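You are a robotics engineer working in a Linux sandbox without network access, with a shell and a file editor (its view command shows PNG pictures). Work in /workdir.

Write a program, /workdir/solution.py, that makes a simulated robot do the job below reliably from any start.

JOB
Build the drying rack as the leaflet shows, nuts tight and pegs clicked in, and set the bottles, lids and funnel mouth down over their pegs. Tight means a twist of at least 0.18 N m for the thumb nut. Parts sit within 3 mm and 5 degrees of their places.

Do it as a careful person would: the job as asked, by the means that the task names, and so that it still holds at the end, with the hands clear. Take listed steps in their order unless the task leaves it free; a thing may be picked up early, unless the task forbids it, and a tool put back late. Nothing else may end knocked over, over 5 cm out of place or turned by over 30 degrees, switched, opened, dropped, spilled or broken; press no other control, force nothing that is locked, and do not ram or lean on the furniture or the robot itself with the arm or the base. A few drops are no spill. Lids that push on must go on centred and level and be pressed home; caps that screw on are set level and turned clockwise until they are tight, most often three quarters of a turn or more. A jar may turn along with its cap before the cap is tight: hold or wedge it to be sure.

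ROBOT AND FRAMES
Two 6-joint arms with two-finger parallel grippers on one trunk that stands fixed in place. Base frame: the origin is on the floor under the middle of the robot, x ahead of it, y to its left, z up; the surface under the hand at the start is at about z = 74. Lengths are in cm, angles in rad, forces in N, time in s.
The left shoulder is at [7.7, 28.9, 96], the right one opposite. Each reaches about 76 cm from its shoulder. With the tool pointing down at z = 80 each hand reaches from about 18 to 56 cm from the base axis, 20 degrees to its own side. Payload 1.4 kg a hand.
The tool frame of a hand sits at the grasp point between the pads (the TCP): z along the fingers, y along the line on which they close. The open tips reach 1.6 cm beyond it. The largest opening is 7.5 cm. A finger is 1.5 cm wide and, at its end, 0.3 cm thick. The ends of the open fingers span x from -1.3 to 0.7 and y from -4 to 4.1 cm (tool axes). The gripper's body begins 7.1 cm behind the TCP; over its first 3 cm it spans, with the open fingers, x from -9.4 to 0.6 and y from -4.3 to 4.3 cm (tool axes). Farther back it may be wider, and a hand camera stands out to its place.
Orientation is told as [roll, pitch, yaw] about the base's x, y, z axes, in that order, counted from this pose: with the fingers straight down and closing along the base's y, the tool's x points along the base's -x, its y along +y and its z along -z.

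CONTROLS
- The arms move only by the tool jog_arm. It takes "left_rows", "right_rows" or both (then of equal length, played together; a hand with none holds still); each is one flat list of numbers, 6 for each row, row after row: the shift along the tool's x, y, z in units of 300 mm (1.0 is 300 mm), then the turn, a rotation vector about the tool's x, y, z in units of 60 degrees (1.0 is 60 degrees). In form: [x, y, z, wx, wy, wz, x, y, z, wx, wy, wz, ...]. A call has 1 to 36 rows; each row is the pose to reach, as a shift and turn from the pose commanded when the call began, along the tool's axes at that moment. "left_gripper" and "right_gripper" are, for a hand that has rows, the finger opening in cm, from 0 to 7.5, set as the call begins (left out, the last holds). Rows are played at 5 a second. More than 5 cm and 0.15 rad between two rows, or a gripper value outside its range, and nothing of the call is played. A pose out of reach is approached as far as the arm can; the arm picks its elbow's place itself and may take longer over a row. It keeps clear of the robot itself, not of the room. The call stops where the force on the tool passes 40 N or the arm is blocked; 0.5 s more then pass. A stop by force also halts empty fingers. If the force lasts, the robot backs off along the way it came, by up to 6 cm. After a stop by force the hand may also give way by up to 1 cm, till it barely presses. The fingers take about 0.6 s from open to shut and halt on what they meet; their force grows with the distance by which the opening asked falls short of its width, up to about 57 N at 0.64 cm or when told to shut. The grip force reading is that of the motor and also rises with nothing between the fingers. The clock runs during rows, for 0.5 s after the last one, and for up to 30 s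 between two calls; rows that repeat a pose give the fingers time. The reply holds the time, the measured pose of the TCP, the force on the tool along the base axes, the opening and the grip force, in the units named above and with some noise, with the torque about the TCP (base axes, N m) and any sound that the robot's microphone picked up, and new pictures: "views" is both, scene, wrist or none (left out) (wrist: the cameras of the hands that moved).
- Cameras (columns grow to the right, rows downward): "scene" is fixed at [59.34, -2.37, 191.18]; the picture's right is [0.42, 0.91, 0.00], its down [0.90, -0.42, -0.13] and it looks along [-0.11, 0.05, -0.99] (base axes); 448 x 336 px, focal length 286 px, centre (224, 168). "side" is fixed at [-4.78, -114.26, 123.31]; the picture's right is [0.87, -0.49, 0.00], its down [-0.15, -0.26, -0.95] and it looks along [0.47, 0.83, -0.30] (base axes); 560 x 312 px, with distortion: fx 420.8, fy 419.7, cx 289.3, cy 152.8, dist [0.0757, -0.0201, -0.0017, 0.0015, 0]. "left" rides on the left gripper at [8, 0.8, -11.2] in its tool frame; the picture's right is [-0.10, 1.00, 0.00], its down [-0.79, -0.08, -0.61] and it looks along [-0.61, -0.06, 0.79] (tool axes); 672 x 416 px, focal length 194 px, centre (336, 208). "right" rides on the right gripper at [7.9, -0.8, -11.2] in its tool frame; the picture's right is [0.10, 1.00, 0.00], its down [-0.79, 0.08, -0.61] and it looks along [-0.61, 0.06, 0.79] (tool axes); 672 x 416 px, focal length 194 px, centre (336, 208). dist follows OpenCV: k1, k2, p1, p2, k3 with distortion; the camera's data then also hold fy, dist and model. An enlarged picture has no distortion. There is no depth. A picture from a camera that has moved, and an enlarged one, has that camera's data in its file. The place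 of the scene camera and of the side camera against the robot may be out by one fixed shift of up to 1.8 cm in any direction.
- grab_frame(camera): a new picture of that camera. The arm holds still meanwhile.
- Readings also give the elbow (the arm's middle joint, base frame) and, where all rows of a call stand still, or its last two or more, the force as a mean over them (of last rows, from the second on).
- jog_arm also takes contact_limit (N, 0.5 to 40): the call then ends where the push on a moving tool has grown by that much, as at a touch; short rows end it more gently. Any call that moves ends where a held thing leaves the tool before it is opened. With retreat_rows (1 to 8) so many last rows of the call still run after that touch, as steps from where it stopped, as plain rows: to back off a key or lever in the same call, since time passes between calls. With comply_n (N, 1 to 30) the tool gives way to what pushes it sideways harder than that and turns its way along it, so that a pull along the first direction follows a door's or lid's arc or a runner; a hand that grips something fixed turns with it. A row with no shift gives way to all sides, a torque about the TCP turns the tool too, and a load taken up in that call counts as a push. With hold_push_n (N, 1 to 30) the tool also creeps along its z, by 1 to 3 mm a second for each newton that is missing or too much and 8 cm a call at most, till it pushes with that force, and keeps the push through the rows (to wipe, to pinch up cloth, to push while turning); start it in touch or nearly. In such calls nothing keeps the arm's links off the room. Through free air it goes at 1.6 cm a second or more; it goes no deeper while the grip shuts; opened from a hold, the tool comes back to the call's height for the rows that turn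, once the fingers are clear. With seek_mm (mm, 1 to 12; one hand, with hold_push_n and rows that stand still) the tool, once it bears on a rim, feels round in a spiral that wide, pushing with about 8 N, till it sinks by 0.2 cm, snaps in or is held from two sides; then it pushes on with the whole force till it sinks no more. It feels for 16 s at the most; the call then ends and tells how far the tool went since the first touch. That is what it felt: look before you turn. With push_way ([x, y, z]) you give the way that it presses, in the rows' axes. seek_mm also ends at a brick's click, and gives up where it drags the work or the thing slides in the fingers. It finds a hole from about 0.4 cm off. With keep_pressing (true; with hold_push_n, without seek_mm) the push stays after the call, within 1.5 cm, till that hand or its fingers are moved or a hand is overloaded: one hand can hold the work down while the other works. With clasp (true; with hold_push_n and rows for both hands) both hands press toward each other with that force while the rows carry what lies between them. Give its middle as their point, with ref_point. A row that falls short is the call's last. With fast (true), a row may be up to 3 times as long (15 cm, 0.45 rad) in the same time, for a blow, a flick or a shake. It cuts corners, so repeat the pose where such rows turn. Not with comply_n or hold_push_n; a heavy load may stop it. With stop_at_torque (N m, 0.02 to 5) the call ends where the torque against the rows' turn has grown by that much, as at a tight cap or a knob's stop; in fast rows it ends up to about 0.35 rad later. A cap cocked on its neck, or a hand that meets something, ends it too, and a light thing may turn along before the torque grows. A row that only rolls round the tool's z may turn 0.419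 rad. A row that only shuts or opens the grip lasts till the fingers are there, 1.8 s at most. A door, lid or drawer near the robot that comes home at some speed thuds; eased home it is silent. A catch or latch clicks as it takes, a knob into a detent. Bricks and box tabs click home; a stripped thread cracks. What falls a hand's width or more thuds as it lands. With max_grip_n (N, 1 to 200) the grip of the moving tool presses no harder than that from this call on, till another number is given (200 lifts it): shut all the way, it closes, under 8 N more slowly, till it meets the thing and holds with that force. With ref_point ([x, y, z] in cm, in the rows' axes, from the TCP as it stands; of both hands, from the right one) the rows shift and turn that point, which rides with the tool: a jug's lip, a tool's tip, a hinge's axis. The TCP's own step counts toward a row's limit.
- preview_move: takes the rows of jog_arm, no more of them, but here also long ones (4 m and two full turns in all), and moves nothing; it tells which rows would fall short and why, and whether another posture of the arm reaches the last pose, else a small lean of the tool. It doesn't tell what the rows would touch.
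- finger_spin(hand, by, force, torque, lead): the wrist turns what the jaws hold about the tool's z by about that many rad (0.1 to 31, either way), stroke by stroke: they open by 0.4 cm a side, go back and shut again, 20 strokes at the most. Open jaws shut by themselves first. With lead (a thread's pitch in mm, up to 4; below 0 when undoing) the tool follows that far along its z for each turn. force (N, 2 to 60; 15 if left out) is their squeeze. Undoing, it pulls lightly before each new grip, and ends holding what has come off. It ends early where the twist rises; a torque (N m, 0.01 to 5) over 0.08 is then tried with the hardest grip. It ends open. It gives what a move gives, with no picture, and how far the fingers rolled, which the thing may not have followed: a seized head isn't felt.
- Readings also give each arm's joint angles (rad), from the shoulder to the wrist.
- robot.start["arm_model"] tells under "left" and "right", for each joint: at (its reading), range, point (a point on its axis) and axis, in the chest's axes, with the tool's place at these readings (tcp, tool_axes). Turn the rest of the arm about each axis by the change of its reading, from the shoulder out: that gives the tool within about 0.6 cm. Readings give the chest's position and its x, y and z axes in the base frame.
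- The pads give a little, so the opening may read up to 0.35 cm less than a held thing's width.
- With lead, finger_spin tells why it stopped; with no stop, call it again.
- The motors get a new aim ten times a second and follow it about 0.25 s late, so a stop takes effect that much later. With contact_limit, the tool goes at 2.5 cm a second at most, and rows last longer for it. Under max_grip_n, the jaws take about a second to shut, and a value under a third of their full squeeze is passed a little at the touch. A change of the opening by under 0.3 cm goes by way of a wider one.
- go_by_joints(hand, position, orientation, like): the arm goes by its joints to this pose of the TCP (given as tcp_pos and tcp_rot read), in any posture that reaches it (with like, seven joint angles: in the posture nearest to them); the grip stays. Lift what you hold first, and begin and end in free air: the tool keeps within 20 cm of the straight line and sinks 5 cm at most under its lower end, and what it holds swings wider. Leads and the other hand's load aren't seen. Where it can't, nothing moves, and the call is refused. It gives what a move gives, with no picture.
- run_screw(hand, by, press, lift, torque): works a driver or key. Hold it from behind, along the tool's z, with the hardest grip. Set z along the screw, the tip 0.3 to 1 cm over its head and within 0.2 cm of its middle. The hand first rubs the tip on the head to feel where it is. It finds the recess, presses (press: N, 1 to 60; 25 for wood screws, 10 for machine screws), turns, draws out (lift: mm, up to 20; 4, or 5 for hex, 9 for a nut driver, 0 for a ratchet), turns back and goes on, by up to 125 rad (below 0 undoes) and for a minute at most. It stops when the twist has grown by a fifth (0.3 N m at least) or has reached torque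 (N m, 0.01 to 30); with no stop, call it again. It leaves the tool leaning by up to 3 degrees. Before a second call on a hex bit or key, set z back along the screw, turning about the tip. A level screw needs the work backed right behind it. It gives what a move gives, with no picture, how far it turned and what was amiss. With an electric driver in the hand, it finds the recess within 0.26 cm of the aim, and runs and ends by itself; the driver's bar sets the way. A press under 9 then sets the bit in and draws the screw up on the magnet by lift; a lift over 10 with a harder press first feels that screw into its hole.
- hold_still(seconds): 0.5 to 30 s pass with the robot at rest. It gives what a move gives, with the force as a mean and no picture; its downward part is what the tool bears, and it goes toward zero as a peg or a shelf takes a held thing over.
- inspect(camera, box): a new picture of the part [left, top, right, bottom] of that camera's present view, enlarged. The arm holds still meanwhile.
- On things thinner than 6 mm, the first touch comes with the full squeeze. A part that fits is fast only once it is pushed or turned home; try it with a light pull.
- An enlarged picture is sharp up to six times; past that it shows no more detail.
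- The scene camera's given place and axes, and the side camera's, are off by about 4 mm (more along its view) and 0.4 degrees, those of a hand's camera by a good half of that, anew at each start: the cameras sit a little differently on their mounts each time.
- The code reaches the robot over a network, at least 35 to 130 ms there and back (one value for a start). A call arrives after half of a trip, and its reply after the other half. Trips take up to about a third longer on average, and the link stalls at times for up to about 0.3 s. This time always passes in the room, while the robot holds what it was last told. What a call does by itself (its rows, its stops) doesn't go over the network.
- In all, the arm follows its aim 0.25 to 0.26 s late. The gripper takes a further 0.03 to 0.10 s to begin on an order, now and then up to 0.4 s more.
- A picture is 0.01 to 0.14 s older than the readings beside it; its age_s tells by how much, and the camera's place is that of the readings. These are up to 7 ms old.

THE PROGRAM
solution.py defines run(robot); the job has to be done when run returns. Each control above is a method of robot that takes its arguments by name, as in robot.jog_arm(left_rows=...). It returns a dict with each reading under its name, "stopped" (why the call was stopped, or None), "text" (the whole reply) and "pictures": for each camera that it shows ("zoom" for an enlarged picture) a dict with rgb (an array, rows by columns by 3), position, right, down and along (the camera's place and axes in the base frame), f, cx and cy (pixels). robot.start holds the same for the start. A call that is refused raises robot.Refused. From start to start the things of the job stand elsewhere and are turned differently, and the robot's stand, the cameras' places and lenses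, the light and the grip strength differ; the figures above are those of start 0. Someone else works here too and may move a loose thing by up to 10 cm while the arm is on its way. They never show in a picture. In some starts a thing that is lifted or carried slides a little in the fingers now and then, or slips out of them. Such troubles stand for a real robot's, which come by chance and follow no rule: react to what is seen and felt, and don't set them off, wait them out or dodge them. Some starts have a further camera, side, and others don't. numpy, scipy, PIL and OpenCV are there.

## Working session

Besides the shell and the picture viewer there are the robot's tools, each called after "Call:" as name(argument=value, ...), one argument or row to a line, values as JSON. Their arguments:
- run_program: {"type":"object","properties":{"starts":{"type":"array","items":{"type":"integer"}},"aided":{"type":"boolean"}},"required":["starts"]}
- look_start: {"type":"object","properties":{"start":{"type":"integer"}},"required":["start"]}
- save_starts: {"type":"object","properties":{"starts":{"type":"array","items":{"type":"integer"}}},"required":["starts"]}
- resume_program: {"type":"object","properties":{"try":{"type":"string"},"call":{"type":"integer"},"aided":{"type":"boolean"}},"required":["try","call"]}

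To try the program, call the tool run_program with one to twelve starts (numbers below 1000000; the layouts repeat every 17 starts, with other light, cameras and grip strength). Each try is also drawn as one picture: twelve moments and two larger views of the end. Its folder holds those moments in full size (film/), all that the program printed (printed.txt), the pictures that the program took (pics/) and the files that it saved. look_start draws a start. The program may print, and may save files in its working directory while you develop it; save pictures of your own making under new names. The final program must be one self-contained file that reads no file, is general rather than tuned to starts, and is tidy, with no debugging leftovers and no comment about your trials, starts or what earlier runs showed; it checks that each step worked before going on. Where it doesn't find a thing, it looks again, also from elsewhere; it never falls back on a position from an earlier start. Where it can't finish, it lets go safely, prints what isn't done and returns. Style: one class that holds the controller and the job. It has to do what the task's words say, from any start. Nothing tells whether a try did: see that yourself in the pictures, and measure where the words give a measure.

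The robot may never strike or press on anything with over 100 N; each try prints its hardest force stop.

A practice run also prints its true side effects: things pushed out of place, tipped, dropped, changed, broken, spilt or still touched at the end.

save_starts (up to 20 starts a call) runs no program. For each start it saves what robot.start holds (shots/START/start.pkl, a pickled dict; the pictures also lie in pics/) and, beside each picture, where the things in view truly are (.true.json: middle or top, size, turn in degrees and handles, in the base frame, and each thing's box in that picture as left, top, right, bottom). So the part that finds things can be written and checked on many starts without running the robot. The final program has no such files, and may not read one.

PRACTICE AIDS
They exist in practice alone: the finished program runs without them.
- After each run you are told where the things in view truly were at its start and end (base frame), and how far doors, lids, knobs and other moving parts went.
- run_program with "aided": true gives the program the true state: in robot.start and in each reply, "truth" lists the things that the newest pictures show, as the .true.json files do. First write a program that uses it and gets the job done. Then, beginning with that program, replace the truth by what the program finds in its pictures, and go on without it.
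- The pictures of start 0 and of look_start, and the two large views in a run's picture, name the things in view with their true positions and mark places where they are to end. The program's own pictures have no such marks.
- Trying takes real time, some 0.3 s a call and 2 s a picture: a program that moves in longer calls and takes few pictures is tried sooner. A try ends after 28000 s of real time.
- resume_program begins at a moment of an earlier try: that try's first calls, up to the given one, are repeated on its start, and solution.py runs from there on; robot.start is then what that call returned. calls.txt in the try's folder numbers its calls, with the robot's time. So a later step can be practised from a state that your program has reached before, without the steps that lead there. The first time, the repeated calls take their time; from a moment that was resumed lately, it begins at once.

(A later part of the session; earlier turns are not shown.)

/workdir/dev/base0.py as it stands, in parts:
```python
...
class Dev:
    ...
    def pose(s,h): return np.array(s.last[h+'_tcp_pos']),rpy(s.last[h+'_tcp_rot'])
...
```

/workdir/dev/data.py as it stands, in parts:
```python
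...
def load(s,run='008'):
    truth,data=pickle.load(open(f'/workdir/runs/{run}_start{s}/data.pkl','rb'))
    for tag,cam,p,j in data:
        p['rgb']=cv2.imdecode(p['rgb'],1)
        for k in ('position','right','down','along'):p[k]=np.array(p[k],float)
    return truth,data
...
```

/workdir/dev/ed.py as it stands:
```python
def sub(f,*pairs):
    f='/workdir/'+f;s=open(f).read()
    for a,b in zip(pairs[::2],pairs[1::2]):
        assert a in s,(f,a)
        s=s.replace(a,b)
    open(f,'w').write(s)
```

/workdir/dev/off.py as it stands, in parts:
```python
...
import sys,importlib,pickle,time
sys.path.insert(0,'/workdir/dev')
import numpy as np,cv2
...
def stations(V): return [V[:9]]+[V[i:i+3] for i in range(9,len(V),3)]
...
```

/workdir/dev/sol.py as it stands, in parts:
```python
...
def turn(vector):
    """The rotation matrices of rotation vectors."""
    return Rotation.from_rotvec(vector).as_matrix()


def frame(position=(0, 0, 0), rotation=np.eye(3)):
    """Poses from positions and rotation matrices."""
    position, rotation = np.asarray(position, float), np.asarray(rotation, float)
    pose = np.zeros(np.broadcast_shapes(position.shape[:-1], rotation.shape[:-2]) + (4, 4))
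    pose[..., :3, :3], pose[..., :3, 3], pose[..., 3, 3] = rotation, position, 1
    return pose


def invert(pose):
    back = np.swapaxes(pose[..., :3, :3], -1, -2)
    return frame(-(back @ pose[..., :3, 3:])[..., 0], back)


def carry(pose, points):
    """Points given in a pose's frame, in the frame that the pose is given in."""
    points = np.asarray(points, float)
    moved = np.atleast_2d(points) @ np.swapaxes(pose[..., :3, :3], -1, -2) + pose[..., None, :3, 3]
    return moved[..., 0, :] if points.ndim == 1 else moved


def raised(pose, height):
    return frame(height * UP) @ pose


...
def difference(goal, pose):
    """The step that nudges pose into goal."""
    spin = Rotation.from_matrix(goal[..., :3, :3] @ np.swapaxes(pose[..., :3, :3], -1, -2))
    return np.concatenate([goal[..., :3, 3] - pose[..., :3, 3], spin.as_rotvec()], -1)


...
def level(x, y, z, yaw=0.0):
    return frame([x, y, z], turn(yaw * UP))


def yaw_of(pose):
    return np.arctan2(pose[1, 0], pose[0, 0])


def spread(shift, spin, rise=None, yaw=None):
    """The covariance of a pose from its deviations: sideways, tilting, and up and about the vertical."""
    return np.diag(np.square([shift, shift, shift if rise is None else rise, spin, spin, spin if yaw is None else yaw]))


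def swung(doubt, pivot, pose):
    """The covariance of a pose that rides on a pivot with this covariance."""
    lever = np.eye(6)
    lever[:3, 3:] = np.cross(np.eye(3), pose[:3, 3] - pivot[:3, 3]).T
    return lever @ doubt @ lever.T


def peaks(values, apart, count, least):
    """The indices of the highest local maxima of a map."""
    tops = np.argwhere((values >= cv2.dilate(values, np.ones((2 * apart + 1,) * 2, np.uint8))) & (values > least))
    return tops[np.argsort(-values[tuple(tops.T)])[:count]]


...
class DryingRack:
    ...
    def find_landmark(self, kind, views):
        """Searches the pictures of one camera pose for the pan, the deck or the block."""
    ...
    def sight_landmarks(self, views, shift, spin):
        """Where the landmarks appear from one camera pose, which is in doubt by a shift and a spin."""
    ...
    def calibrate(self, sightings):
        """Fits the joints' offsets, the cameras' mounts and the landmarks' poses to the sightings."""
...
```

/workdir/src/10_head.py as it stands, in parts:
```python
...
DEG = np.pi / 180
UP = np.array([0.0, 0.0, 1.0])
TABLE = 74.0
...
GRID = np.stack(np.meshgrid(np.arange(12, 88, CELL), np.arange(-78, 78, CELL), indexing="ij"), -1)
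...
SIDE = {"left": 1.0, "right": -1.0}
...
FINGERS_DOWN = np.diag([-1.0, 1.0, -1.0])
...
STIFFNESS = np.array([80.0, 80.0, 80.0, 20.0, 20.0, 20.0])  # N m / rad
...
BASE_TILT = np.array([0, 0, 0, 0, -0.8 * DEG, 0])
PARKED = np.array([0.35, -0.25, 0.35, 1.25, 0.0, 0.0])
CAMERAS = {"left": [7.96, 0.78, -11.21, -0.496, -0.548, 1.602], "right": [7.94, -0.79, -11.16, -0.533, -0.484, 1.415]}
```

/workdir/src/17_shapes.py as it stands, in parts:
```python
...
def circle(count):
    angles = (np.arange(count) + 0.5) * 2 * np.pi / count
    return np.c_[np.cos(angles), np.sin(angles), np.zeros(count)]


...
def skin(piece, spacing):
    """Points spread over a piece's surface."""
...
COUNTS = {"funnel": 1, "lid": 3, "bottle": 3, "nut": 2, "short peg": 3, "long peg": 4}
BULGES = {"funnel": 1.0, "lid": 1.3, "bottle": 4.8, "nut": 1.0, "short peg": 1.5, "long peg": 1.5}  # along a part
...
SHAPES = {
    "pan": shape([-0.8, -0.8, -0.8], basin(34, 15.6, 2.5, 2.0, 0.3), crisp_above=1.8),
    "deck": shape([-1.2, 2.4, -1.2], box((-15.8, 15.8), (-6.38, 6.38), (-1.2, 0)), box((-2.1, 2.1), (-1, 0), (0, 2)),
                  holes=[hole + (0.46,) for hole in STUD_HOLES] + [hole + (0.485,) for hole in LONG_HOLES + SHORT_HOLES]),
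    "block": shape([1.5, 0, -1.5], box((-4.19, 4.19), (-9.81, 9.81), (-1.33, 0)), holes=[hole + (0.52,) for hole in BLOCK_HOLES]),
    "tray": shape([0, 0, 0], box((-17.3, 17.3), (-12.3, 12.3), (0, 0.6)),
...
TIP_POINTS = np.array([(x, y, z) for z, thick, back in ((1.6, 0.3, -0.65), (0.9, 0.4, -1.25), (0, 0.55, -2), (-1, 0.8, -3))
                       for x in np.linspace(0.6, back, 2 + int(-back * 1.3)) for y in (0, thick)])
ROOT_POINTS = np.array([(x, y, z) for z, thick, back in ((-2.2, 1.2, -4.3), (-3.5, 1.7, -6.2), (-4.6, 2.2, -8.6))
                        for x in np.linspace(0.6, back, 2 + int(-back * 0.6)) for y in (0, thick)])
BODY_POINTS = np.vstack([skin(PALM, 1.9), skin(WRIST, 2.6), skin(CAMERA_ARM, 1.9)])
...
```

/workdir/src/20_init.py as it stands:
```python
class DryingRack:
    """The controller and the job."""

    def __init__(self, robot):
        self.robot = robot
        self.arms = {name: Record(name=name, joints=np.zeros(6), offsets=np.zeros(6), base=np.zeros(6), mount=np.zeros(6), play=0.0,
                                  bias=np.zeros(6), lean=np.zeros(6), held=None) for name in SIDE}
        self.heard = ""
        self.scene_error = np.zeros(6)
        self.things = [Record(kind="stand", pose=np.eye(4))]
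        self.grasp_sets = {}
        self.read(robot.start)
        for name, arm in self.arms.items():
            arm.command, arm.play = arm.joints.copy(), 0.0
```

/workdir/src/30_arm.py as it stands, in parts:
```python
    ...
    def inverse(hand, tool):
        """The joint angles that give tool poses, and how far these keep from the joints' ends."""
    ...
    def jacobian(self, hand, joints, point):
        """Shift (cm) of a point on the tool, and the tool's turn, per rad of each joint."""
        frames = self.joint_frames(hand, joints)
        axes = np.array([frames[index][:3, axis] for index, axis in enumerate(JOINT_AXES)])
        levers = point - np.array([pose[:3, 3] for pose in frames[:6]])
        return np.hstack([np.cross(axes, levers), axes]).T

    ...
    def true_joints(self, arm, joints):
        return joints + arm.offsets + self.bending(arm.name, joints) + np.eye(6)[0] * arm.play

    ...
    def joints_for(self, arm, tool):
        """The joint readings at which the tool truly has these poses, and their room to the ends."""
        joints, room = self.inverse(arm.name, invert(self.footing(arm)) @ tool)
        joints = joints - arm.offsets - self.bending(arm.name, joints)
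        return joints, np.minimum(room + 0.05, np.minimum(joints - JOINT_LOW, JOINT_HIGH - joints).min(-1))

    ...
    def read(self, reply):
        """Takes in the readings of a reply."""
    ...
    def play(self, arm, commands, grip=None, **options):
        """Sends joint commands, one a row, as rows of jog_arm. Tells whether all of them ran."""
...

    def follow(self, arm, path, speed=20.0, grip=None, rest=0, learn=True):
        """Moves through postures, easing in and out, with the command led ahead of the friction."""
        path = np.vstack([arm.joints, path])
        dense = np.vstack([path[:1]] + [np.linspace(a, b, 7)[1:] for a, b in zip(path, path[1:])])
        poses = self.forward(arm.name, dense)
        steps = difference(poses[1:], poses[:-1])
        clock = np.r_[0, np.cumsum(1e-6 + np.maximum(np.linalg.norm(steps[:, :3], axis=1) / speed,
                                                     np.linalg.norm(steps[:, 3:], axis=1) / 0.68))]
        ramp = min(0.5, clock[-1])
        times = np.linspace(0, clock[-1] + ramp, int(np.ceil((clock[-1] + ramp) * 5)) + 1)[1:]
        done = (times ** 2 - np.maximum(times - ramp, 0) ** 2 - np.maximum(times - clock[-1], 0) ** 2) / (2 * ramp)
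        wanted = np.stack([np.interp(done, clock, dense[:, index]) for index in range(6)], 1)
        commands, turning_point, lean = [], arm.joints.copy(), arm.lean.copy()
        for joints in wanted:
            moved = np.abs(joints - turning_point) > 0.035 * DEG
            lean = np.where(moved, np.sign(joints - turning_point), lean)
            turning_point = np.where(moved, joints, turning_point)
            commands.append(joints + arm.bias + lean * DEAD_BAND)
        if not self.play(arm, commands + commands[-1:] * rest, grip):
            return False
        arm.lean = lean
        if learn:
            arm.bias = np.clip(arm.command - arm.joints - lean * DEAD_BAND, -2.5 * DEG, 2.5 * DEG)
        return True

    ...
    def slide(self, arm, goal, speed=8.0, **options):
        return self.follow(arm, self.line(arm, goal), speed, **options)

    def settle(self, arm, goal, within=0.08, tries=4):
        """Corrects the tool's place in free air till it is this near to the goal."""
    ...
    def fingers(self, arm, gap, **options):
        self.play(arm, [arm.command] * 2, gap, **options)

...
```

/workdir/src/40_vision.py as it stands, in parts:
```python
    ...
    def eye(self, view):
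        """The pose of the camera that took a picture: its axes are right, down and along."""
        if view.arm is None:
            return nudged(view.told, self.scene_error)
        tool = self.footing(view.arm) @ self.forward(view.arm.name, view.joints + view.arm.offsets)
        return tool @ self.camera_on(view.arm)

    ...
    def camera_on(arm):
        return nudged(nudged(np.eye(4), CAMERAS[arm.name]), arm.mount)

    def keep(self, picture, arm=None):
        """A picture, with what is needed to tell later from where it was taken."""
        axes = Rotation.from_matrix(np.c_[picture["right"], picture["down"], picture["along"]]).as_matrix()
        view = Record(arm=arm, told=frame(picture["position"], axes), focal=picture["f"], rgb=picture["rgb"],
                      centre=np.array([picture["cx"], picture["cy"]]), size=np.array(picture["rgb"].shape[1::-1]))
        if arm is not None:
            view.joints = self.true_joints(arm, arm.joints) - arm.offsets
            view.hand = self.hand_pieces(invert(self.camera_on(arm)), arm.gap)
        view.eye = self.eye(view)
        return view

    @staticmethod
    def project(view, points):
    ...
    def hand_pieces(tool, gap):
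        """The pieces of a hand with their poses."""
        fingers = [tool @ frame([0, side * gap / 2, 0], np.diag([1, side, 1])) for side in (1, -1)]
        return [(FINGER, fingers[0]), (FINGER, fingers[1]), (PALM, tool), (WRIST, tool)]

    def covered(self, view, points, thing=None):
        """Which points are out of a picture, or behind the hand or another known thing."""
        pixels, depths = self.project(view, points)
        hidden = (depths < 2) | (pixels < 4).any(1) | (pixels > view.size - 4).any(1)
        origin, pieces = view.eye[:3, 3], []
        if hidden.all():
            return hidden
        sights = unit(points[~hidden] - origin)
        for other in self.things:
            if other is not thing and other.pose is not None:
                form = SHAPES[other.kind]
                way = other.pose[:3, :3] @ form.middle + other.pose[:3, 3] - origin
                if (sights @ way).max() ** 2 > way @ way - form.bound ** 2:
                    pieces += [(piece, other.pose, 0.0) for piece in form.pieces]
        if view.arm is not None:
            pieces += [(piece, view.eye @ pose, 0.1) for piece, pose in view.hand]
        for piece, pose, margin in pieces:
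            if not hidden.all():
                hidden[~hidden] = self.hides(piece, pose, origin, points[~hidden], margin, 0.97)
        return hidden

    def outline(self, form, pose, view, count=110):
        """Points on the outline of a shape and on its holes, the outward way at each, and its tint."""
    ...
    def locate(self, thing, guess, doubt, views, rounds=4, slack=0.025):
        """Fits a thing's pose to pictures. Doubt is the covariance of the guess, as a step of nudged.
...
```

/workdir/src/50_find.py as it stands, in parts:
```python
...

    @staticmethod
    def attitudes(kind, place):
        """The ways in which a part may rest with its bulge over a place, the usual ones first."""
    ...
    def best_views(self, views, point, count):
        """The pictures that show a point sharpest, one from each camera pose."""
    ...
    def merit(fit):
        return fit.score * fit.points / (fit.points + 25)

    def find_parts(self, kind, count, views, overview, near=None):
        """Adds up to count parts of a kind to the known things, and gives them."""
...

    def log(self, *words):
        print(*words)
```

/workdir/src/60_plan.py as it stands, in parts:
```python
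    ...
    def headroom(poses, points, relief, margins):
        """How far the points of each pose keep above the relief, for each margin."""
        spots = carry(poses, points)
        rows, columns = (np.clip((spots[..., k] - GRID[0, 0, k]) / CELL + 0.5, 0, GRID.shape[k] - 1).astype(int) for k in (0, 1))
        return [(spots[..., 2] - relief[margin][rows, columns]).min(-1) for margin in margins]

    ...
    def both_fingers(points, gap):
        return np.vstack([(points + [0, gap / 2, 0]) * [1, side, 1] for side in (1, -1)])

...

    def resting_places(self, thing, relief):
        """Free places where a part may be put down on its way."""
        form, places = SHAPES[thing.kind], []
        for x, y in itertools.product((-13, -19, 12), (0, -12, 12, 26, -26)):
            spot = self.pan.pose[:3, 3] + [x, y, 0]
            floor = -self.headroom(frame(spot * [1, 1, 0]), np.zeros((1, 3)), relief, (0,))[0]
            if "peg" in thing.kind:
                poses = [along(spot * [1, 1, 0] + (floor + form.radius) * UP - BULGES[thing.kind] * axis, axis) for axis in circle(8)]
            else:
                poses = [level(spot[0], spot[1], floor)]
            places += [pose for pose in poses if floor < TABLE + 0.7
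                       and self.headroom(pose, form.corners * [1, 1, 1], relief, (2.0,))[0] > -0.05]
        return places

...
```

```bash
cd /workdir; cat > /tmp/e.py <<'E'
from ed import sub
sub('src/30_arm.py','''    def follow(self, arm, path, speed=20.0, grip=None, rest=0, learn=True):
        """Moves through postures, easing in and out, with the command led ahead of the friction."""''',
'''    def follow(self, arm, path, speed=20.0, grip=None, rest=0, learn=True, push=None, **options):
        """Moves through postures, easing in and out, with the command led ahead of the friction.

        Push is a point on the tool and the downward forces there at the start and the end, in N.
        """''',
'''        if not self.play(arm, commands + commands[-1:] * rest, grip):
''','''        commands = np.array(commands + commands[-1:] * rest)
        if push is not None:
            forces = np.interp(np.arange(1, len(commands) + 1), [0, max(1, len(commands) - 1)], push[1:])
            for command, force in zip(commands, forces):
                command -= force * self.jacobian(arm.name, command, push[0])[2] / 100 / STIFFNESS
        if not self.play(arm, commands, grip, **options):
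''','''        if learn:''','''        if learn and push is None:''',
'''        """Shift (cm) of a point on the tool, and the tool's turn, per rad of each joint."""''','''        """Shift (cm) of a point given in the tool's frame, and the tool's turn, per rad of each joint."""''',
"levers = point - np.array","levers = carry(frames[6], point) - np.array")
sub('src/20_init.py',"        self.grasp_sets = {}\n","        self.grasp_sets = {}\n        self.lenses = {}\n")
s=open('/workdir/src/20_init.py').read().rstrip('\n')+'''
            self.lenses[name] = self.keep(robot.start["pictures"][name], arm)
        self.lenses["scene"] = self.keep(robot.start["pictures"]["scene"])

'''
open('/workdir/src/20_init.py','w').write(s)
sub('src/10_head.py','PARKED = np.array([0.35, -0.25, 0.35, 1.25, 0.0, 0.0])','''PARKED = np.array([1.15, -0.25, 0.35, 1.25, 0.0, 0.0])
# From where a hand looks the table over: ahead of and beside the pan, height, yaw outward and tilt.
STATIONS = ((-19, 44, 95, 10, 0), (-5, 38, 94, 45, 25), (1, 34, 94, 0, 25), (-6, 28, 95, -65, 15), (-5, 18, 94, -20, 25),
            (-12, 14, 94, 45, 20), (-20, 16, 96, -15, 0))''')
sub('src/40_vision.py','''            view.hand = self.hand_pieces(invert(self.camera_on(arm)), arm.gap)
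        view.eye = self.eye(view)
''','''        view.eye = self.eye(view)
        view.hands = [piece for other in self.arms.values() if arm in (None, other)
                      for piece in self.hand_pieces(invert(view.eye) @ self.tool(other), other.gap)]
''','''        if view.arm is not None:
            pieces += [(piece, view.eye @ pose, 0.1) for piece, pose in view.hand]
''','''        pieces += [(piece, view.eye @ pose, 0.1 if view.arm else 0.8) for piece, pose in view.hands]
''',"if arm in (None, other)","if arm is None or arm is other",'''    @staticmethod
    def project(''','''    def look(self, arm=None, points=None, box=None):
        """A new picture from a hand's camera or the scene camera, enlarged round the points or to a box."""
        name = "scene" if arm is None else arm.name
        lens = self.lenses[name]
        if points is not None:
            if arm is not None:
                lens.joints = self.true_joints(arm, arm.joints) - arm.offsets
            lens.eye = self.eye(lens)
            pixels = np.clip(self.project(lens, points)[0], 0, lens.size)
            half = lens.size / 2 * np.clip((np.ptp(pixels, axis=0) / lens.size).max(), 0.2, 1)
            middle = np.clip((pixels.min(0) + pixels.max(0)) / 2, half, lens.size - half)
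            box = np.r_[middle - half, middle + half].round() if half[0] < 0.45 * lens.size[0] else None
        if box is None:
            return self.keep(self.robot.grab_frame(camera=name)["pictures"][name], arm)
        return self.keep(self.robot.inspect(camera=name, box=[int(edge) for edge in box])["pictures"]["zoom"], arm)

    @staticmethod
    def project(''')
sub('src/60_plan.py','''    def resting_places(''','''    def resting_places(''')
E
dev/py /tmp/e.py; sed -i 's/^    def log(self, \*words):$/    def log(self, *words):/' src/50_find.py; python3 - <<'E'
s=open('/workdir/src/50_find.py').read();s=s[:s.index('    def log(')];open('/workdir/src/50_find.py','w').write(s)
E
cat > src/55_survey.py <<'E'
    # ------------------------------------------------------------------ looking the table over

    def scene_pictures(self, middle):
        """Enlarged pictures of the scene camera that cover the table round a point."""
        corners = np.array(list(itertools.product((-15, 15), (-15, 15), (0,))))
        return [self.look(None, middle + [x, y, 0] + corners) for x, y in itertools.product((-12, 14), (-42, -14, 14, 42))]

    def hand_pictures(self, arm):
        """A wide picture of a hand's camera, and two enlarged ones of the half that the hand leaves free."""
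        return [self.look(arm)] + [self.look(arm, box=[left, 20, left + 336, 228]) for left in (15, 321)]

    def tour(self, arm):
        """The pictures that a hand takes at its stations."""
        side, groups = SIDE[arm.name], []
        for ahead, beside, height, yaw, tilt in STATIONS:
            place = [max(self.pan.pose[0, 3] + ahead, 26), self.pan.pose[1, 3] + side * beside, height]
            tools = frame(place, turn(side * yaw * DEG * UP) @ turn(np.arange(tilt, 50, 5)[:, None] * [0, -DEG, 0]) @ FINGERS_DOWN)
            joints, room = self.inverse(arm.name, tools)
            if (room > 0.08).any():
                self.follow(arm, [joints[room > 0.08][0]], grip=0.3)
                groups.append(self.hand_pictures(arm))
        self.park(arm)
        return groups

    def find_leaflet(self, views, overview):
        """The leaflet, known by the plan that is printed on it. It stands somewhere behind the pan."""
        plan, fits = Record(kind="plan", pose=None), []
        green = cv2.GaussianBlur(overview[0] @ SHAPES["deck"].tint.astype(np.float32), (0, 0), 10)
        behind = GRID - self.pan.pose[:2, 3]
        for row, column in peaks(green * (behind[..., 0] > 12) * (np.abs(behind[..., 1]) < 30), 16, 3, 0.1):
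            place = np.r_[GRID[row, column], TABLE]
            shown = self.best_views(views, place + [-1, 0, 4], 5)
            fits += [self.locate(plan, level(*(place + [back, 10.2, 0])), spread(1.8, 1e-3, 1e-3, 0.12), shown, 6, 0.1)
                     for back in (-3, -7)]
        fit = max(fits, key=self.merit, default=None)
        self.log("leaflet", [round(self.merit(one), 2) for one in fits], fit and fit.pose[:3, 3] - self.pan.pose[:3, 3])
        if fit is not None and self.merit(fit) > 0.4:
            self.things.append(Record(kind="leaflet", pose=fit.pose))
        else:
            self.things.append(Record(kind="leaflet", pose=level(*(self.pan.pose[:3, 3] + [16, 0, 0]))))

    def survey(self):
        """Calibrates the arms and the cameras, and finds everything on the table."""
        for arm in self.arms.values():
            self.follow(arm, [PARKED * [SIDE[arm.name], 1, 1, 1, 1, 1]], grip=0.3)
        scene = [self.look()]
        self.pan = self.find_landmark("pan", scene)
        if self.pan is None:
            raise Failed("the pan was not found")
        self.things.append(self.pan)
        groups = [scene + self.scene_pictures(self.pan.pose[:3, 3])]
        for arm in self.arms.values():
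            groups += self.tour(arm)
        views = sum(groups, [])
        for kind, offset in (("deck", [0, 4.8, 0]), ("block", [-2.7, 0, 0])):
            thing = next(filter(None, (self.find_landmark(kind, group) for group in groups)), None)
            if thing is not None:
                thing.state, thing.tray = "loose", offset
                self.things.append(thing)
        for shift, spin in ((1.0, 2.5 * DEG), (0.3, 0.4 * DEG)):
            sightings = [one for group in groups for one in self.sight_landmarks(
                group[:1] if shift == 1 and group[0].arm else group, *((shift, spin) if group[0].arm else (0.3, 0.003)))]
            misses = self.calibrate(sightings)
            self.log("calibrated", len(sightings), np.sqrt((misses ** 2).mean()), [np.degrees(arm.offsets) for arm in self.arms.values()])
            for view in views:
                view.eye = self.eye(view)
        for thing in [thing for thing in self.things if hasattr(thing, "tray")]:
            self.things.append(Record(kind="tray", pose=level(*carry(thing.pose, thing.tray)[:2], TABLE, yaw_of(thing.pose))))
        overview = self.overview([view for group in groups for view in group[1:]])
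        self.find_leaflet(views, overview)
        self.views = views
        for kind, count in COUNTS.items():
            self.find_parts(kind, count, views, overview)

E
cat > src/70_hand.py <<'E'
    # ------------------------------------------------------------------ taking and putting

    def carried_points(self, arm):
        """Points on a hand and on what it holds, in the tool's frame."""
        points = [BODY_POINTS, self.both_fingers(np.vstack([TIP_POINTS[::3], ROOT_POINTS]), max(arm.gap, 4))]
        if arm.held is not None:
            points += [carry(arm.held.grip, skin(piece, 2.0)) for piece in SHAPES[arm.held.kind].pieces]
        return np.vstack(points)

    def travel(self, arm, goal, grip=None):
        """Goes up, across over everything and down to a pose of the tool."""
        relief, points = self.relief(arm.held), self.carried_points(arm)
        start, ways = self.tool(arm), []
        lifts = np.arange(0, 25, 1.5)
        rises, falls = ([joints[:max(1, np.argmin(np.r_[room, -1] > 0.02))]][0] for joints, room
                        in (self.joints_for(arm, frame(lifts[:, None] * UP) @ pose) for pose in (start, goal)))
        for lift, fold in itertools.product((0, 2, 4, 6, 9, 12, 16), (0.0, 0.5, 1.0)):
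            top = max(start[2, 3], goal[2, 3]) if lift else -np.inf
            up, down = (joints[:1 + int(np.clip((top - pose[2, 3]) / 1.5 + lift - 1.5, 0, 99))] for joints, pose in ((rises, start), (falls, goal)))
            shares = np.linspace(0, 1, 17)[1:-1, None]
            across = up[-1] + shares * (down[-1] - up[-1])
            across[:, 1:4] += fold * np.sin(np.pi * shares) * (PARKED - across)[:, 1:4]
            spare = self.headroom(self.tool(arm, across), points, relief, (2.0,))[0].min()
            ways.append((min(spare, 2.0), -len(ways), np.vstack([up[1:], across, down[::-1]])))
            if spare >= 2.0:
                break
        spare, _, path = max(ways, key=lambda way: way[:2])
        self.log("travel", arm.name, len(ways), round(spare, 1))
        if not self.follow(arm, path, grip=grip):
            self.log("travel stopped", self.reply["text"][:300])
            return False
        return True

    def park(self, arm):
        joints = PARKED * [SIDE[arm.name], 1, 1, 1, 1, 1]
        if np.abs(arm.joints - joints).max() > 0.1:
            self.travel(arm, self.tool(arm, joints))

    def close_up(self, arm, thing, margin, more=()):
        """An enlarged picture of a thing, with a margin round it and more points in it."""
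        points = np.vstack([carry(thing.pose, SHAPES[thing.kind].corners[::5])] + list(more))
        return self.look(arm, (points[:, None] + margin * np.vstack([np.eye(3), -np.eye(3)])).reshape(-1, 3))

    def examine(self, arm, thing, shift):
        """Measures a resting part from close by. Tells whether it is where it was thought to be."""
        view = self.close_up(arm, thing, 1.0 + 2 * shift)
        if thing.kind == "deck":
            fit = self.locate(thing, thing.pose, spread(shift, 0.005, 0.15, 0.02), [view], 5)
        else:
            fit = self.locate(thing, thing.pose, spread(shift, 0.07, 0.2), [view], 5)
            if fit.pose[2, 2] > np.cos(7 * DEG):
                middle = carry(fit.pose, BULGES[thing.kind] * UP)
                floor = self.floor_under(thing, middle)
                guess = level(middle[0], middle[1], floor if abs(floor - fit.pose[2, 3]) < 0.45 else fit.pose[2, 3], yaw_of(fit.pose))
                upright = self.locate(thing, guess, spread(0.2, 0.004, 0.1), [view], 4)
                fit = upright if upright.score > fit.score - 0.05 else fit
        self.show(view, thing, fit, "examine")
        if self.merit(fit) < CLOSE[thing.kind]:
            return False
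        thing.pose = fit.pose
        return True

    def floor_under(self, thing, point):
        return point[2] - self.headroom(frame(point), np.zeros((1, 3)), self.relief(thing), (0,))[0]

    def gauge(self, arm, view=None):
        """Measures how a part sits in the fingers. Tells whether it is there."""
        thing, tool = arm.held, self.tool(arm)
        thing.pose = tool @ thing.grip
        view = view or self.close_up(arm, thing, 1.2)
        axes = np.kron(np.eye(2), tool[:3, :3])
        for slip in (1, 4):
            doubt = np.diag(np.square([0.12 * slip, 0.08, 0.12 * slip, 0.02, 0.035 * slip, 0.02]))
            fit = self.locate(thing, thing.pose, swung(axes @ doubt @ axes.T, tool, thing.pose), [view], 5)
            self.show(view, thing, fit, "gauge")
            if self.merit(fit) > CLOSE[thing.kind]:
                thing.pose, thing.grip = fit.pose, invert(tool) @ fit.pose
                return True
        return False

    def height_over(self, thing, tool):
        """How far the hand must rise from this pose for its fingertips to be above a thing."""
        top = carry(thing.pose, SHAPES[thing.kind].corners)[:, 2].max()
        return max(3.5, top + 1.5 - carry(tool, TIP_POINTS)[:, 2].min())

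    def pick(self, thing, move):
        """Takes a part up. Tells whether the hand then holds it."""
        arm, before = move.arm, thing.pose
        self.park(next(other for other in self.arms.values() if other is not arm))

        def tool():
            return thing.pose @ self.aligned(thing, before) @ invert(before) @ move.tool

        self.travel(arm, raised(move.tool, self.height_over(thing, move.tool)), move.width + move.play)
        if not self.examine(arm, thing, 0.35):
            return False
        self.slide(arm, raised(tool(), self.height_over(thing, tool()) - 1.0))
        self.slide(arm, raised(tool(), 0.4))
        if not self.examine(arm, thing, 0.12):
            self.slide(arm, raised(tool(), self.height_over(thing, tool())))
            return False
        self.slide(arm, tool())
        self.settle(arm, tool(), 0.12, 2)
        self.log("at grasp", difference(tool(), self.tool(arm)) * [1, 1, 1, 57, 57, 57])
        self.fingers(arm, move.width + 0.1)
        thing.grip = invert(self.tool(arm)) @ thing.pose
        self.fingers(arm, 0.0)
        arm.held = thing
        self.log("shut", arm.gap, move.width, self.reply[arm.name + "_grip_force"])
        self.slide(arm, raised(self.tool(arm), 4.0), 5.0)
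        return abs(arm.gap - move.width) < 0.55 and self.gauge(arm)

    @staticmethod
    def aligned(thing, other):
        """The spin about a round part's axis that brings its frame nearest to another."""
        if thing.kind == "deck":
            return np.eye(4)
        between = thing.pose[:3, :3].T @ other[:3, :3]
        return level(0, 0, 0, np.arctan2(between[1, 0] - between[0, 1], between[0, 0] + between[1, 1]))

    def release(self, arm, play=1.0):
        """Opens the fingers and goes straight up till they are clear of the part."""
        thing, tool = arm.held, self.tool(arm)
        thing.pose = tool @ thing.grip
        self.fingers(arm, arm.gap + 0.3 + play)
        arm.held = None
        self.slide(arm, raised(tool, self.height_over(thing, tool)), 6.0)

    def holding(self, arm, pose):
        """The tool's pose that puts the held part at pose."""
        return pose @ invert(arm.held.grip)

E
cat > src/80_job.py <<'E'
    # ------------------------------------------------------------------ the job

    def mount_deck(self):
        deck = self.deck = next(thing for thing in self.things if thing.kind == "deck")
        seat = raised(self.pan.pose, DECK_HEIGHT)
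        if seat[0, 1] < 0:
            seat = seat @ level(0, 0, 0, np.pi)
        move = self.plan(deck, seat)
        arm = move.arm
        if not self.pick(deck, move):
            raise Failed("pick")
        self.travel(arm, self.holding(arm, raised(seat, 5.0)))
        for height in (3.6, 2.9, 2.75, 2.7, 2.7):
            self.slide(arm, self.holding(arm, raised(seat, height)), 5.0)
            self.gauge(arm)
            view = self.look(None, carry(deck.pose, SHAPES["deck"].corners))
            fit = self.locate(deck, deck.pose, spread(0.3, 0.002, 0.05, 0.02), [view], 5)
            self.show(view, deck, fit, "scene")
            deck.grip = invert(self.tool(arm)) @ fit.pose
            miss = difference(raised(seat, height), fit.pose)
            self.log("deck miss", miss * [1, 1, 1, 57, 57, 57])
            if height < 2.8 and np.linalg.norm(miss[:2]) + 14.2 * abs(miss[5]) < 0.09:
                break
        for height in (2.0, 1.0, 0.0, -0.3):
            self.slide(arm, self.holding(arm, raised(seat, height)), 3.0, learn=False)
            self.log("deck down", height, difference(self.tool(arm) @ deck.grip, seat) * [1, 1, 1, 57, 57, 57], arm.force, self.heard[-100:])
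        self.release(arm)
        view = self.look(arm)
        fit = self.locate(deck, seat, spread(0.3, 0.02, 0.5), [view], 5)
        self.show(view, deck, fit, "seated")
        deck.pose, deck.state = seat, "placed"

E
cat > src/99_run.py <<'E'

def run(robot):
    DryingRack(robot).work()
E
python3 - <<'E'
import sys;sys.path.insert(0,'/workdir/dev')
from ed import sub
sub('src/17_shapes.py','STEM = ','DECK_HEIGHT = 2.8  # of the seated deck\'s top over the table\nCLOSE = {"deck": 0.4, "funnel": 0.3, "lid": 0.3, "bottle": 0.3, "nut": 0.3, "short peg": 0.3, "long peg": 0.25}\nSTEM = ')
sub('src/20_init.py','class DryingRack:','class Failed(Exception):\n    """A step of the job could not be done."""\n\n\nclass DryingRack:')
E
cat > dev/dbg.py <<'E'


import sys,pickle,time,traceback,os
np.set_printoptions(precision=2,suppress=True,linewidth=200)
class Counting:
    def __init__(s,r): s.r=r;s.n=0;s.start=r.start;s.Refused=r.Refused
    def __getattr__(s,k):
        f=getattr(s.r,k)
        def g(**a):
            s.n+=1;return f(**a)
        return g
class Dev(DryingRack):
    shown=0
    def log(s,*w):
        print(f"[{s.reply.get('time_s',0):.0f}s c{time.process_time():.0f} #{s.robot.n}]",*[round(float(x),3) if isinstance(x,(float,np.floating)) else x for x in w],file=s.out,flush=True)
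    def show(s,view,thing,fit,tag):
        s.shown+=1;old=thing.pose
        s.log(f'  ({s.shown})',tag,thing.kind,'score',round(fit.score,2),fit.points,'moved',difference(fit.pose,old)*[1,1,1,57,57,57] if old is not None else '')
        im=view.rgb.copy();P=s.outline(SHAPES[thing.kind],fit.pose,view)[0];P=P[~s.covered(view,P,thing)]
        for u in s.project(view,P)[0]: cv2.circle(im,tuple(np.rint((u-.5)*16).astype(int)),14,(255,0,255),-1,cv2.LINE_AA,4)
        cv2.putText(im,f'{s.shown} {tag} {fit.score:.2f}',(4,18),0,.6,(255,255,0),2)
        os.makedirs('dbg',exist_ok=True);cv2.imwrite(f'dbg/{s.shown:03d}.jpg',im[...,::-1])
        d=lambda x:{k:v for k,v in vars(x).items() if k not in('arm','rgb','hands')}
        pickle.dump(dict(view=d(view),rgb=cv2.imencode('.png',view.rgb)[1],hands=[p for _,p in view.hands],arm=view.arm and view.arm.name,kind=thing.kind,tag=tag,guess=old,pose=fit.pose,score=fit.score,things=[(t.kind,t.pose) for t in s.things if t is not thing]),open(f'dbg/{s.shown:03d}.pkl','wb'))
    def save(s,name):
        views=s.__dict__.pop('views',None)
        if views:
            for v in views: v.rgb=cv2.imencode('.png',v.rgb)[1]
            pickle.dump((s.arms,s.scene_error,s.things,views),open('survey.pkl','wb'))
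        pickle.dump({k:v for k,v in vars(s).items() if k not in('robot','out','reply','grasp_sets')},open(f'state_{name}.pkl','wb'));s.log('SAVED',name,'call',s.robot.n)
def start(robot,state=None):
    robot=Counting(robot)
    if state:
        s=Dev.__new__(Dev);s.__dict__.update(pickle.load(open(state,'rb')));s.robot=robot;s.grasp_sets={};s.reply=robot.start
    else: s=Dev(robot)
    s.out=open('out.txt','w');return s
def run(robot):
    s=None
    try: s=begin(robot);steps(s)
    except Exception: traceback.print_exc(file=s.out if s else sys.stdout)
    if s: s.log('END');s.out.close()
def begin(robot): return start(robot)
E
cat > dev/t_a.py <<'E'
def steps(s):
    s.survey();s.save('survey')
    for t in s.things: s.log(t.kind,t.pose[:3,3],t.pose[:3,2])
    s.mount_deck();s.save('deck')
E
dev/build.sh dev/dbg.py dev/t_a.py
```

```text
(no output)
```

Call:
run_program(
  starts=[1,3,13],
)

```text
start 1: the program ran to its end; ended at 107 s after 103 calls; force stops 0; side effects: none; picture: runs/009_start1/film.png
truly, at the start (base frame, cm): drip pan middle [48.6, -3.0, 76.0], turned -90.0 degrees; peg deck middle [46.4, 23.6, 76.2], turned 0.0 degrees; wide-mouth bottle middle [35.3, -28.1, 76.7], turned 90.0 degrees; deep lid middle [26.0, 40.3, 75.3], turned 65.0 degrees; wide-mouth bottle middle [35.3, -35.7, 76.7], turned 90.0 degrees; deep lid middle [52.8, 47.3, 75.3], turned 161.0 degrees; wide-mouth bottle middle [35.3, -43.3, 76.7], turned 90.0 degrees; deep lid middle [33.3, 46.3, 75.3], turned -154.0 degrees; small funnel middle [60.2, 46.5, 77.3], turned 169.0 degrees; thumb nut middle [27.6, -39.8, 75.0], turned -176.0 degrees; thumb nut middle [73.8, -45.6, 74.8], turned 146.0 degrees; long peg middle [59.5, -53.0, 77.4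], turned -17.0 degrees; long peg middle [48.1, -50.3, 74.9], turned -10.0 degrees; long peg middle [64.8, -34.3, 77.4], turned -117.0 degrees; long peg middle [52.8, -52.8, 77.4], turned 126.0 degrees; short peg middle [71.8, -37.8, 75.6], turned 32.0 degrees
truly, at the end (base frame, cm): drip pan middle [48.6, -3.0, 76.0], turned -90.0 degrees; peg deck middle [50.5, -3.3, 79.0], turned -90.0 degrees; wide-mouth bottle middle [35.3, -28.1, 76.7], turned 90.0 degrees; deep lid middle [26.0, 40.3, 75.3], turned 65.0 degrees; wide-mouth bottle middle [35.3, -35.7, 76.7], turned 90.0 degrees; deep lid middle [52.8, 47.3, 75.3], turned 161.0 degrees; wide-mouth bottle middle [35.3, -43.3, 76.7], turned 90.0 degrees; deep lid middle [33.3, 46.3, 75.3], turned -154.0 degrees; small funnel middle [60.2, 46.5, 77.3], turned 169.0 degrees; thumb nut middle [27.6, -39.8, 75.0], turned -176.0 degrees; thumb nut middle [73.8, -45.6, 74.8], turned 146.0 degrees; long peg middle [59.5, -53.0, 77.4], turned -17.0 degrees; long peg middle [48.1, -50.3, 74.9], turned -10.0 degrees; long peg middle [64.8, -34.3, 77.4], turned -117.0 degrees; long peg middle [52.8, -52.8, 77.4], turned 126.0 degrees; short peg middle [71.8, -37.8, 75.6], turned 32.0 degrees

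start 3: the program ran to its end; ended at 117 s after 103 calls; force stops 0; side effects: none; picture: runs/009_start3/film.png
truly, at the start (base frame, cm): drip pan middle [53.6, 12.0, 76.0], turned -90.0 degrees; peg deck middle [51.1, 40.2, 76.2], turned 0.0 degrees; wide-mouth bottle middle [38.9, -11.7, 76.7], turned 90.0 degrees; deep lid middle [44.4, 51.1, 75.9], turned 93.0 degrees; wide-mouth bottle middle [38.9, -19.3, 76.7], turned 90.0 degrees; deep lid middle [63.7, 61.3, 75.3], turned 82.0 degrees; wide-mouth bottle middle [38.9, -26.9, 76.7], turned 90.0 degrees; deep lid middle [31.0, 36.6, 75.3], turned -42.0 degrees; small funnel middle [65.0, 51.6, 77.9], turned -84.0 degrees; thumb nut middle [60.0, -18.6, 75.4], turned 95.0 degrees; thumb nut middle [69.5, -21.1, 74.8], turned 138.0 degrees; long peg middle [33.7, 5.1, 77.4], turned 41.0 degrees; long peg middle [56.4, -35.2, 77.4], turned -80.0 degrees; long peg middle [68.2, -2.4, 77.4], turned 91.0 degrees; long peg middle [39.7, -1.4, 77.4], turned 177.0 degrees; short peg middle [38.0, 3.7, 75.6], turned -7.0 degrees
truly, at the end (base frame, cm): drip pan middle [53.6, 12.0, 76.0], turned -90.0 degrees; peg deck middle [55.5, 11.7, 79.0], turned -90.0 degrees; wide-mouth bottle middle [38.9, -11.7, 76.7], turned 90.0 degrees; deep lid middle [44.4, 51.1, 75.9], turned 93.0 degrees; wide-mouth bottle middle [38.9, -19.3, 76.7], turned 90.0 degrees; deep lid middle [63.7, 61.3, 75.3], turned 82.0 degrees; wide-mouth bottle middle [38.9, -26.9, 76.7], turned 90.0 degrees; deep lid middle [31.0, 36.6, 75.3], turned -42.0 degrees; small funnel middle [65.0, 51.6, 77.9], turned -84.0 degrees; thumb nut middle [60.0, -18.6, 75.4], turned 95.0 degrees; thumb nut middle [69.5, -21.1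, 74.8], turned 138.0 degrees; long peg middle [33.7, 5.1, 77.4], turned 41.0 degrees; long peg middle [56.4, -35.2, 77.4], turned -80.0 degrees; long peg middle [68.2, -2.4, 77.4], turned 91.0 degrees; long peg middle [39.7, -1.4, 77.4], turned 177.0 degrees; short peg middle [38.0, 3.7, 75.6], turned -7.0 degrees

start 13: the program ran to its end; ended at 101 s after 98 calls; force stops 0; side effects: none; picture: runs/009_start13/film.png
truly, at the start (base frame, cm): drip pan middle [43.6, -3.0, 76.0], turned -90.0 degrees; peg deck middle [41.2, 24.7, 76.2], turned -2.0 degrees; wide-mouth bottle middle [30.3, -28.1, 76.7], turned 90.0 degrees; deep lid middle [43.0, 35.7, 75.9], turned -16.0 degrees; wide-mouth bottle middle [30.3, -35.7, 76.7], turned 90.0 degrees; deep lid middle [61.4, 49.0, 75.3], turned -71.0 degrees; wide-mouth bottle middle [30.3, -43.3, 76.7], turned 90.0 degrees; deep lid middle [29.5, 6.0, 75.3], turned 129.0 degrees; small funnel middle [55.1, 36.2, 77.9], turned -95.0 degrees; thumb nut middle [51.6, -45.8, 75.4], turned 138.0 degrees; thumb nut middle [56.6, -17.0, 74.8], turned -91.0 degrees; long peg middle [57.6, -33.4, 78.0], turned 42.0 degrees; long peg middle [22.1, -12.4, 77.4], turned -97.0 degrees; long peg middle [20.3, -38.3, 77.4], turned 174.0 degrees; long peg middle [40.2, -52.8, 77.4], turned -103.0 degrees; short peg middle [51.0, -35.0, 76.2], turned -97.0 degrees
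truly, at the end (base frame, cm): drip pan middle [43.6, -3.0, 76.0], turned -90.0 degrees; peg deck middle [43.7, -3.0, 77.2], turned -90.0 degrees; wide-mouth bottle middle [30.3, -28.1, 76.7], turned 90.0 degrees; deep lid middle [43.0, 35.7, 75.9], turned -16.0 degrees; wide-mouth bottle middle [30.3, -35.7, 76.7], turned 90.0 degrees; deep lid middle [61.4, 49.0, 75.3], turned -71.0 degrees; wide-mouth bottle middle [30.3, -43.3, 76.7], turned 90.0 degrees; deep lid middle [29.5, 6.0, 75.3], turned 129.0 degrees; small funnel middle [55.1, 36.2, 77.9], turned -95.0 degrees; thumb nut middle [51.6, -45.8, 75.4], turned 138.0 degrees; thumb nut middle [56.6, -17.0, 74.8], turned -91.0 degrees; long peg middle [57.6, -33.4, 78.0], turned 42.0 degrees; long peg middle [22.1, -12.4, 77.4], turned -97.0 degrees; long peg middle [20.3, -38.3, 77.4], turned 174.0 degrees; long peg middle [40.2, -52.8, 77.4], turned -103.0 degrees; short peg middle [51.0, -35.0, 76.2], turned -97.0 degrees
```

```bash
cd /workdir; ls; ls src dev runs; wc -l src/*
```

```text
dev
pics
runs
shots
solution.py
src
start0
dev:
__pycache__
base0.py
build.sh
cal
cal1.py
cal2.py
cam.py
data.py
dbg.py
ed.py
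fitshape.py
grid.py
k0.py
kin.py
mont.py
obs1.pkl
off.py
py
sol.py
stiff.py
t_a.py
t_data.py

runs:
002_start1
003_start1
004_start1
005_start12
005_start21
005_start4
005_start9
006_start7
007_start13
008_start0
008_start1
008_start10
008_start12
008_start13
008_start15
008_start16
008_start2
008_start3
008_start5
008_start6
008_start8
009_start1
009_start13
009_start3

src:
10_head.py
15_helpers.py
17_shapes.py
20_init.py
30_arm.py
40_vision.py
45_calib.py
50_find.py
55_survey.py
60_plan.py
70_hand.py
80_job.py
99_run.py
   42 src/10_head.py
   79 src/15_helpers.py
  105 src/17_shapes.py
   22 src/20_init.py
  192 src/30_arm.py
  206 src/40_vision.py
   83 src/45_calib.py
   99 src/50_find.py
   74 src/55_survey.py
  118 src/60_plan.py
  132 src/70_hand.py
   32 src/80_job.py
    3 src/99_run.py
 1187 total
```

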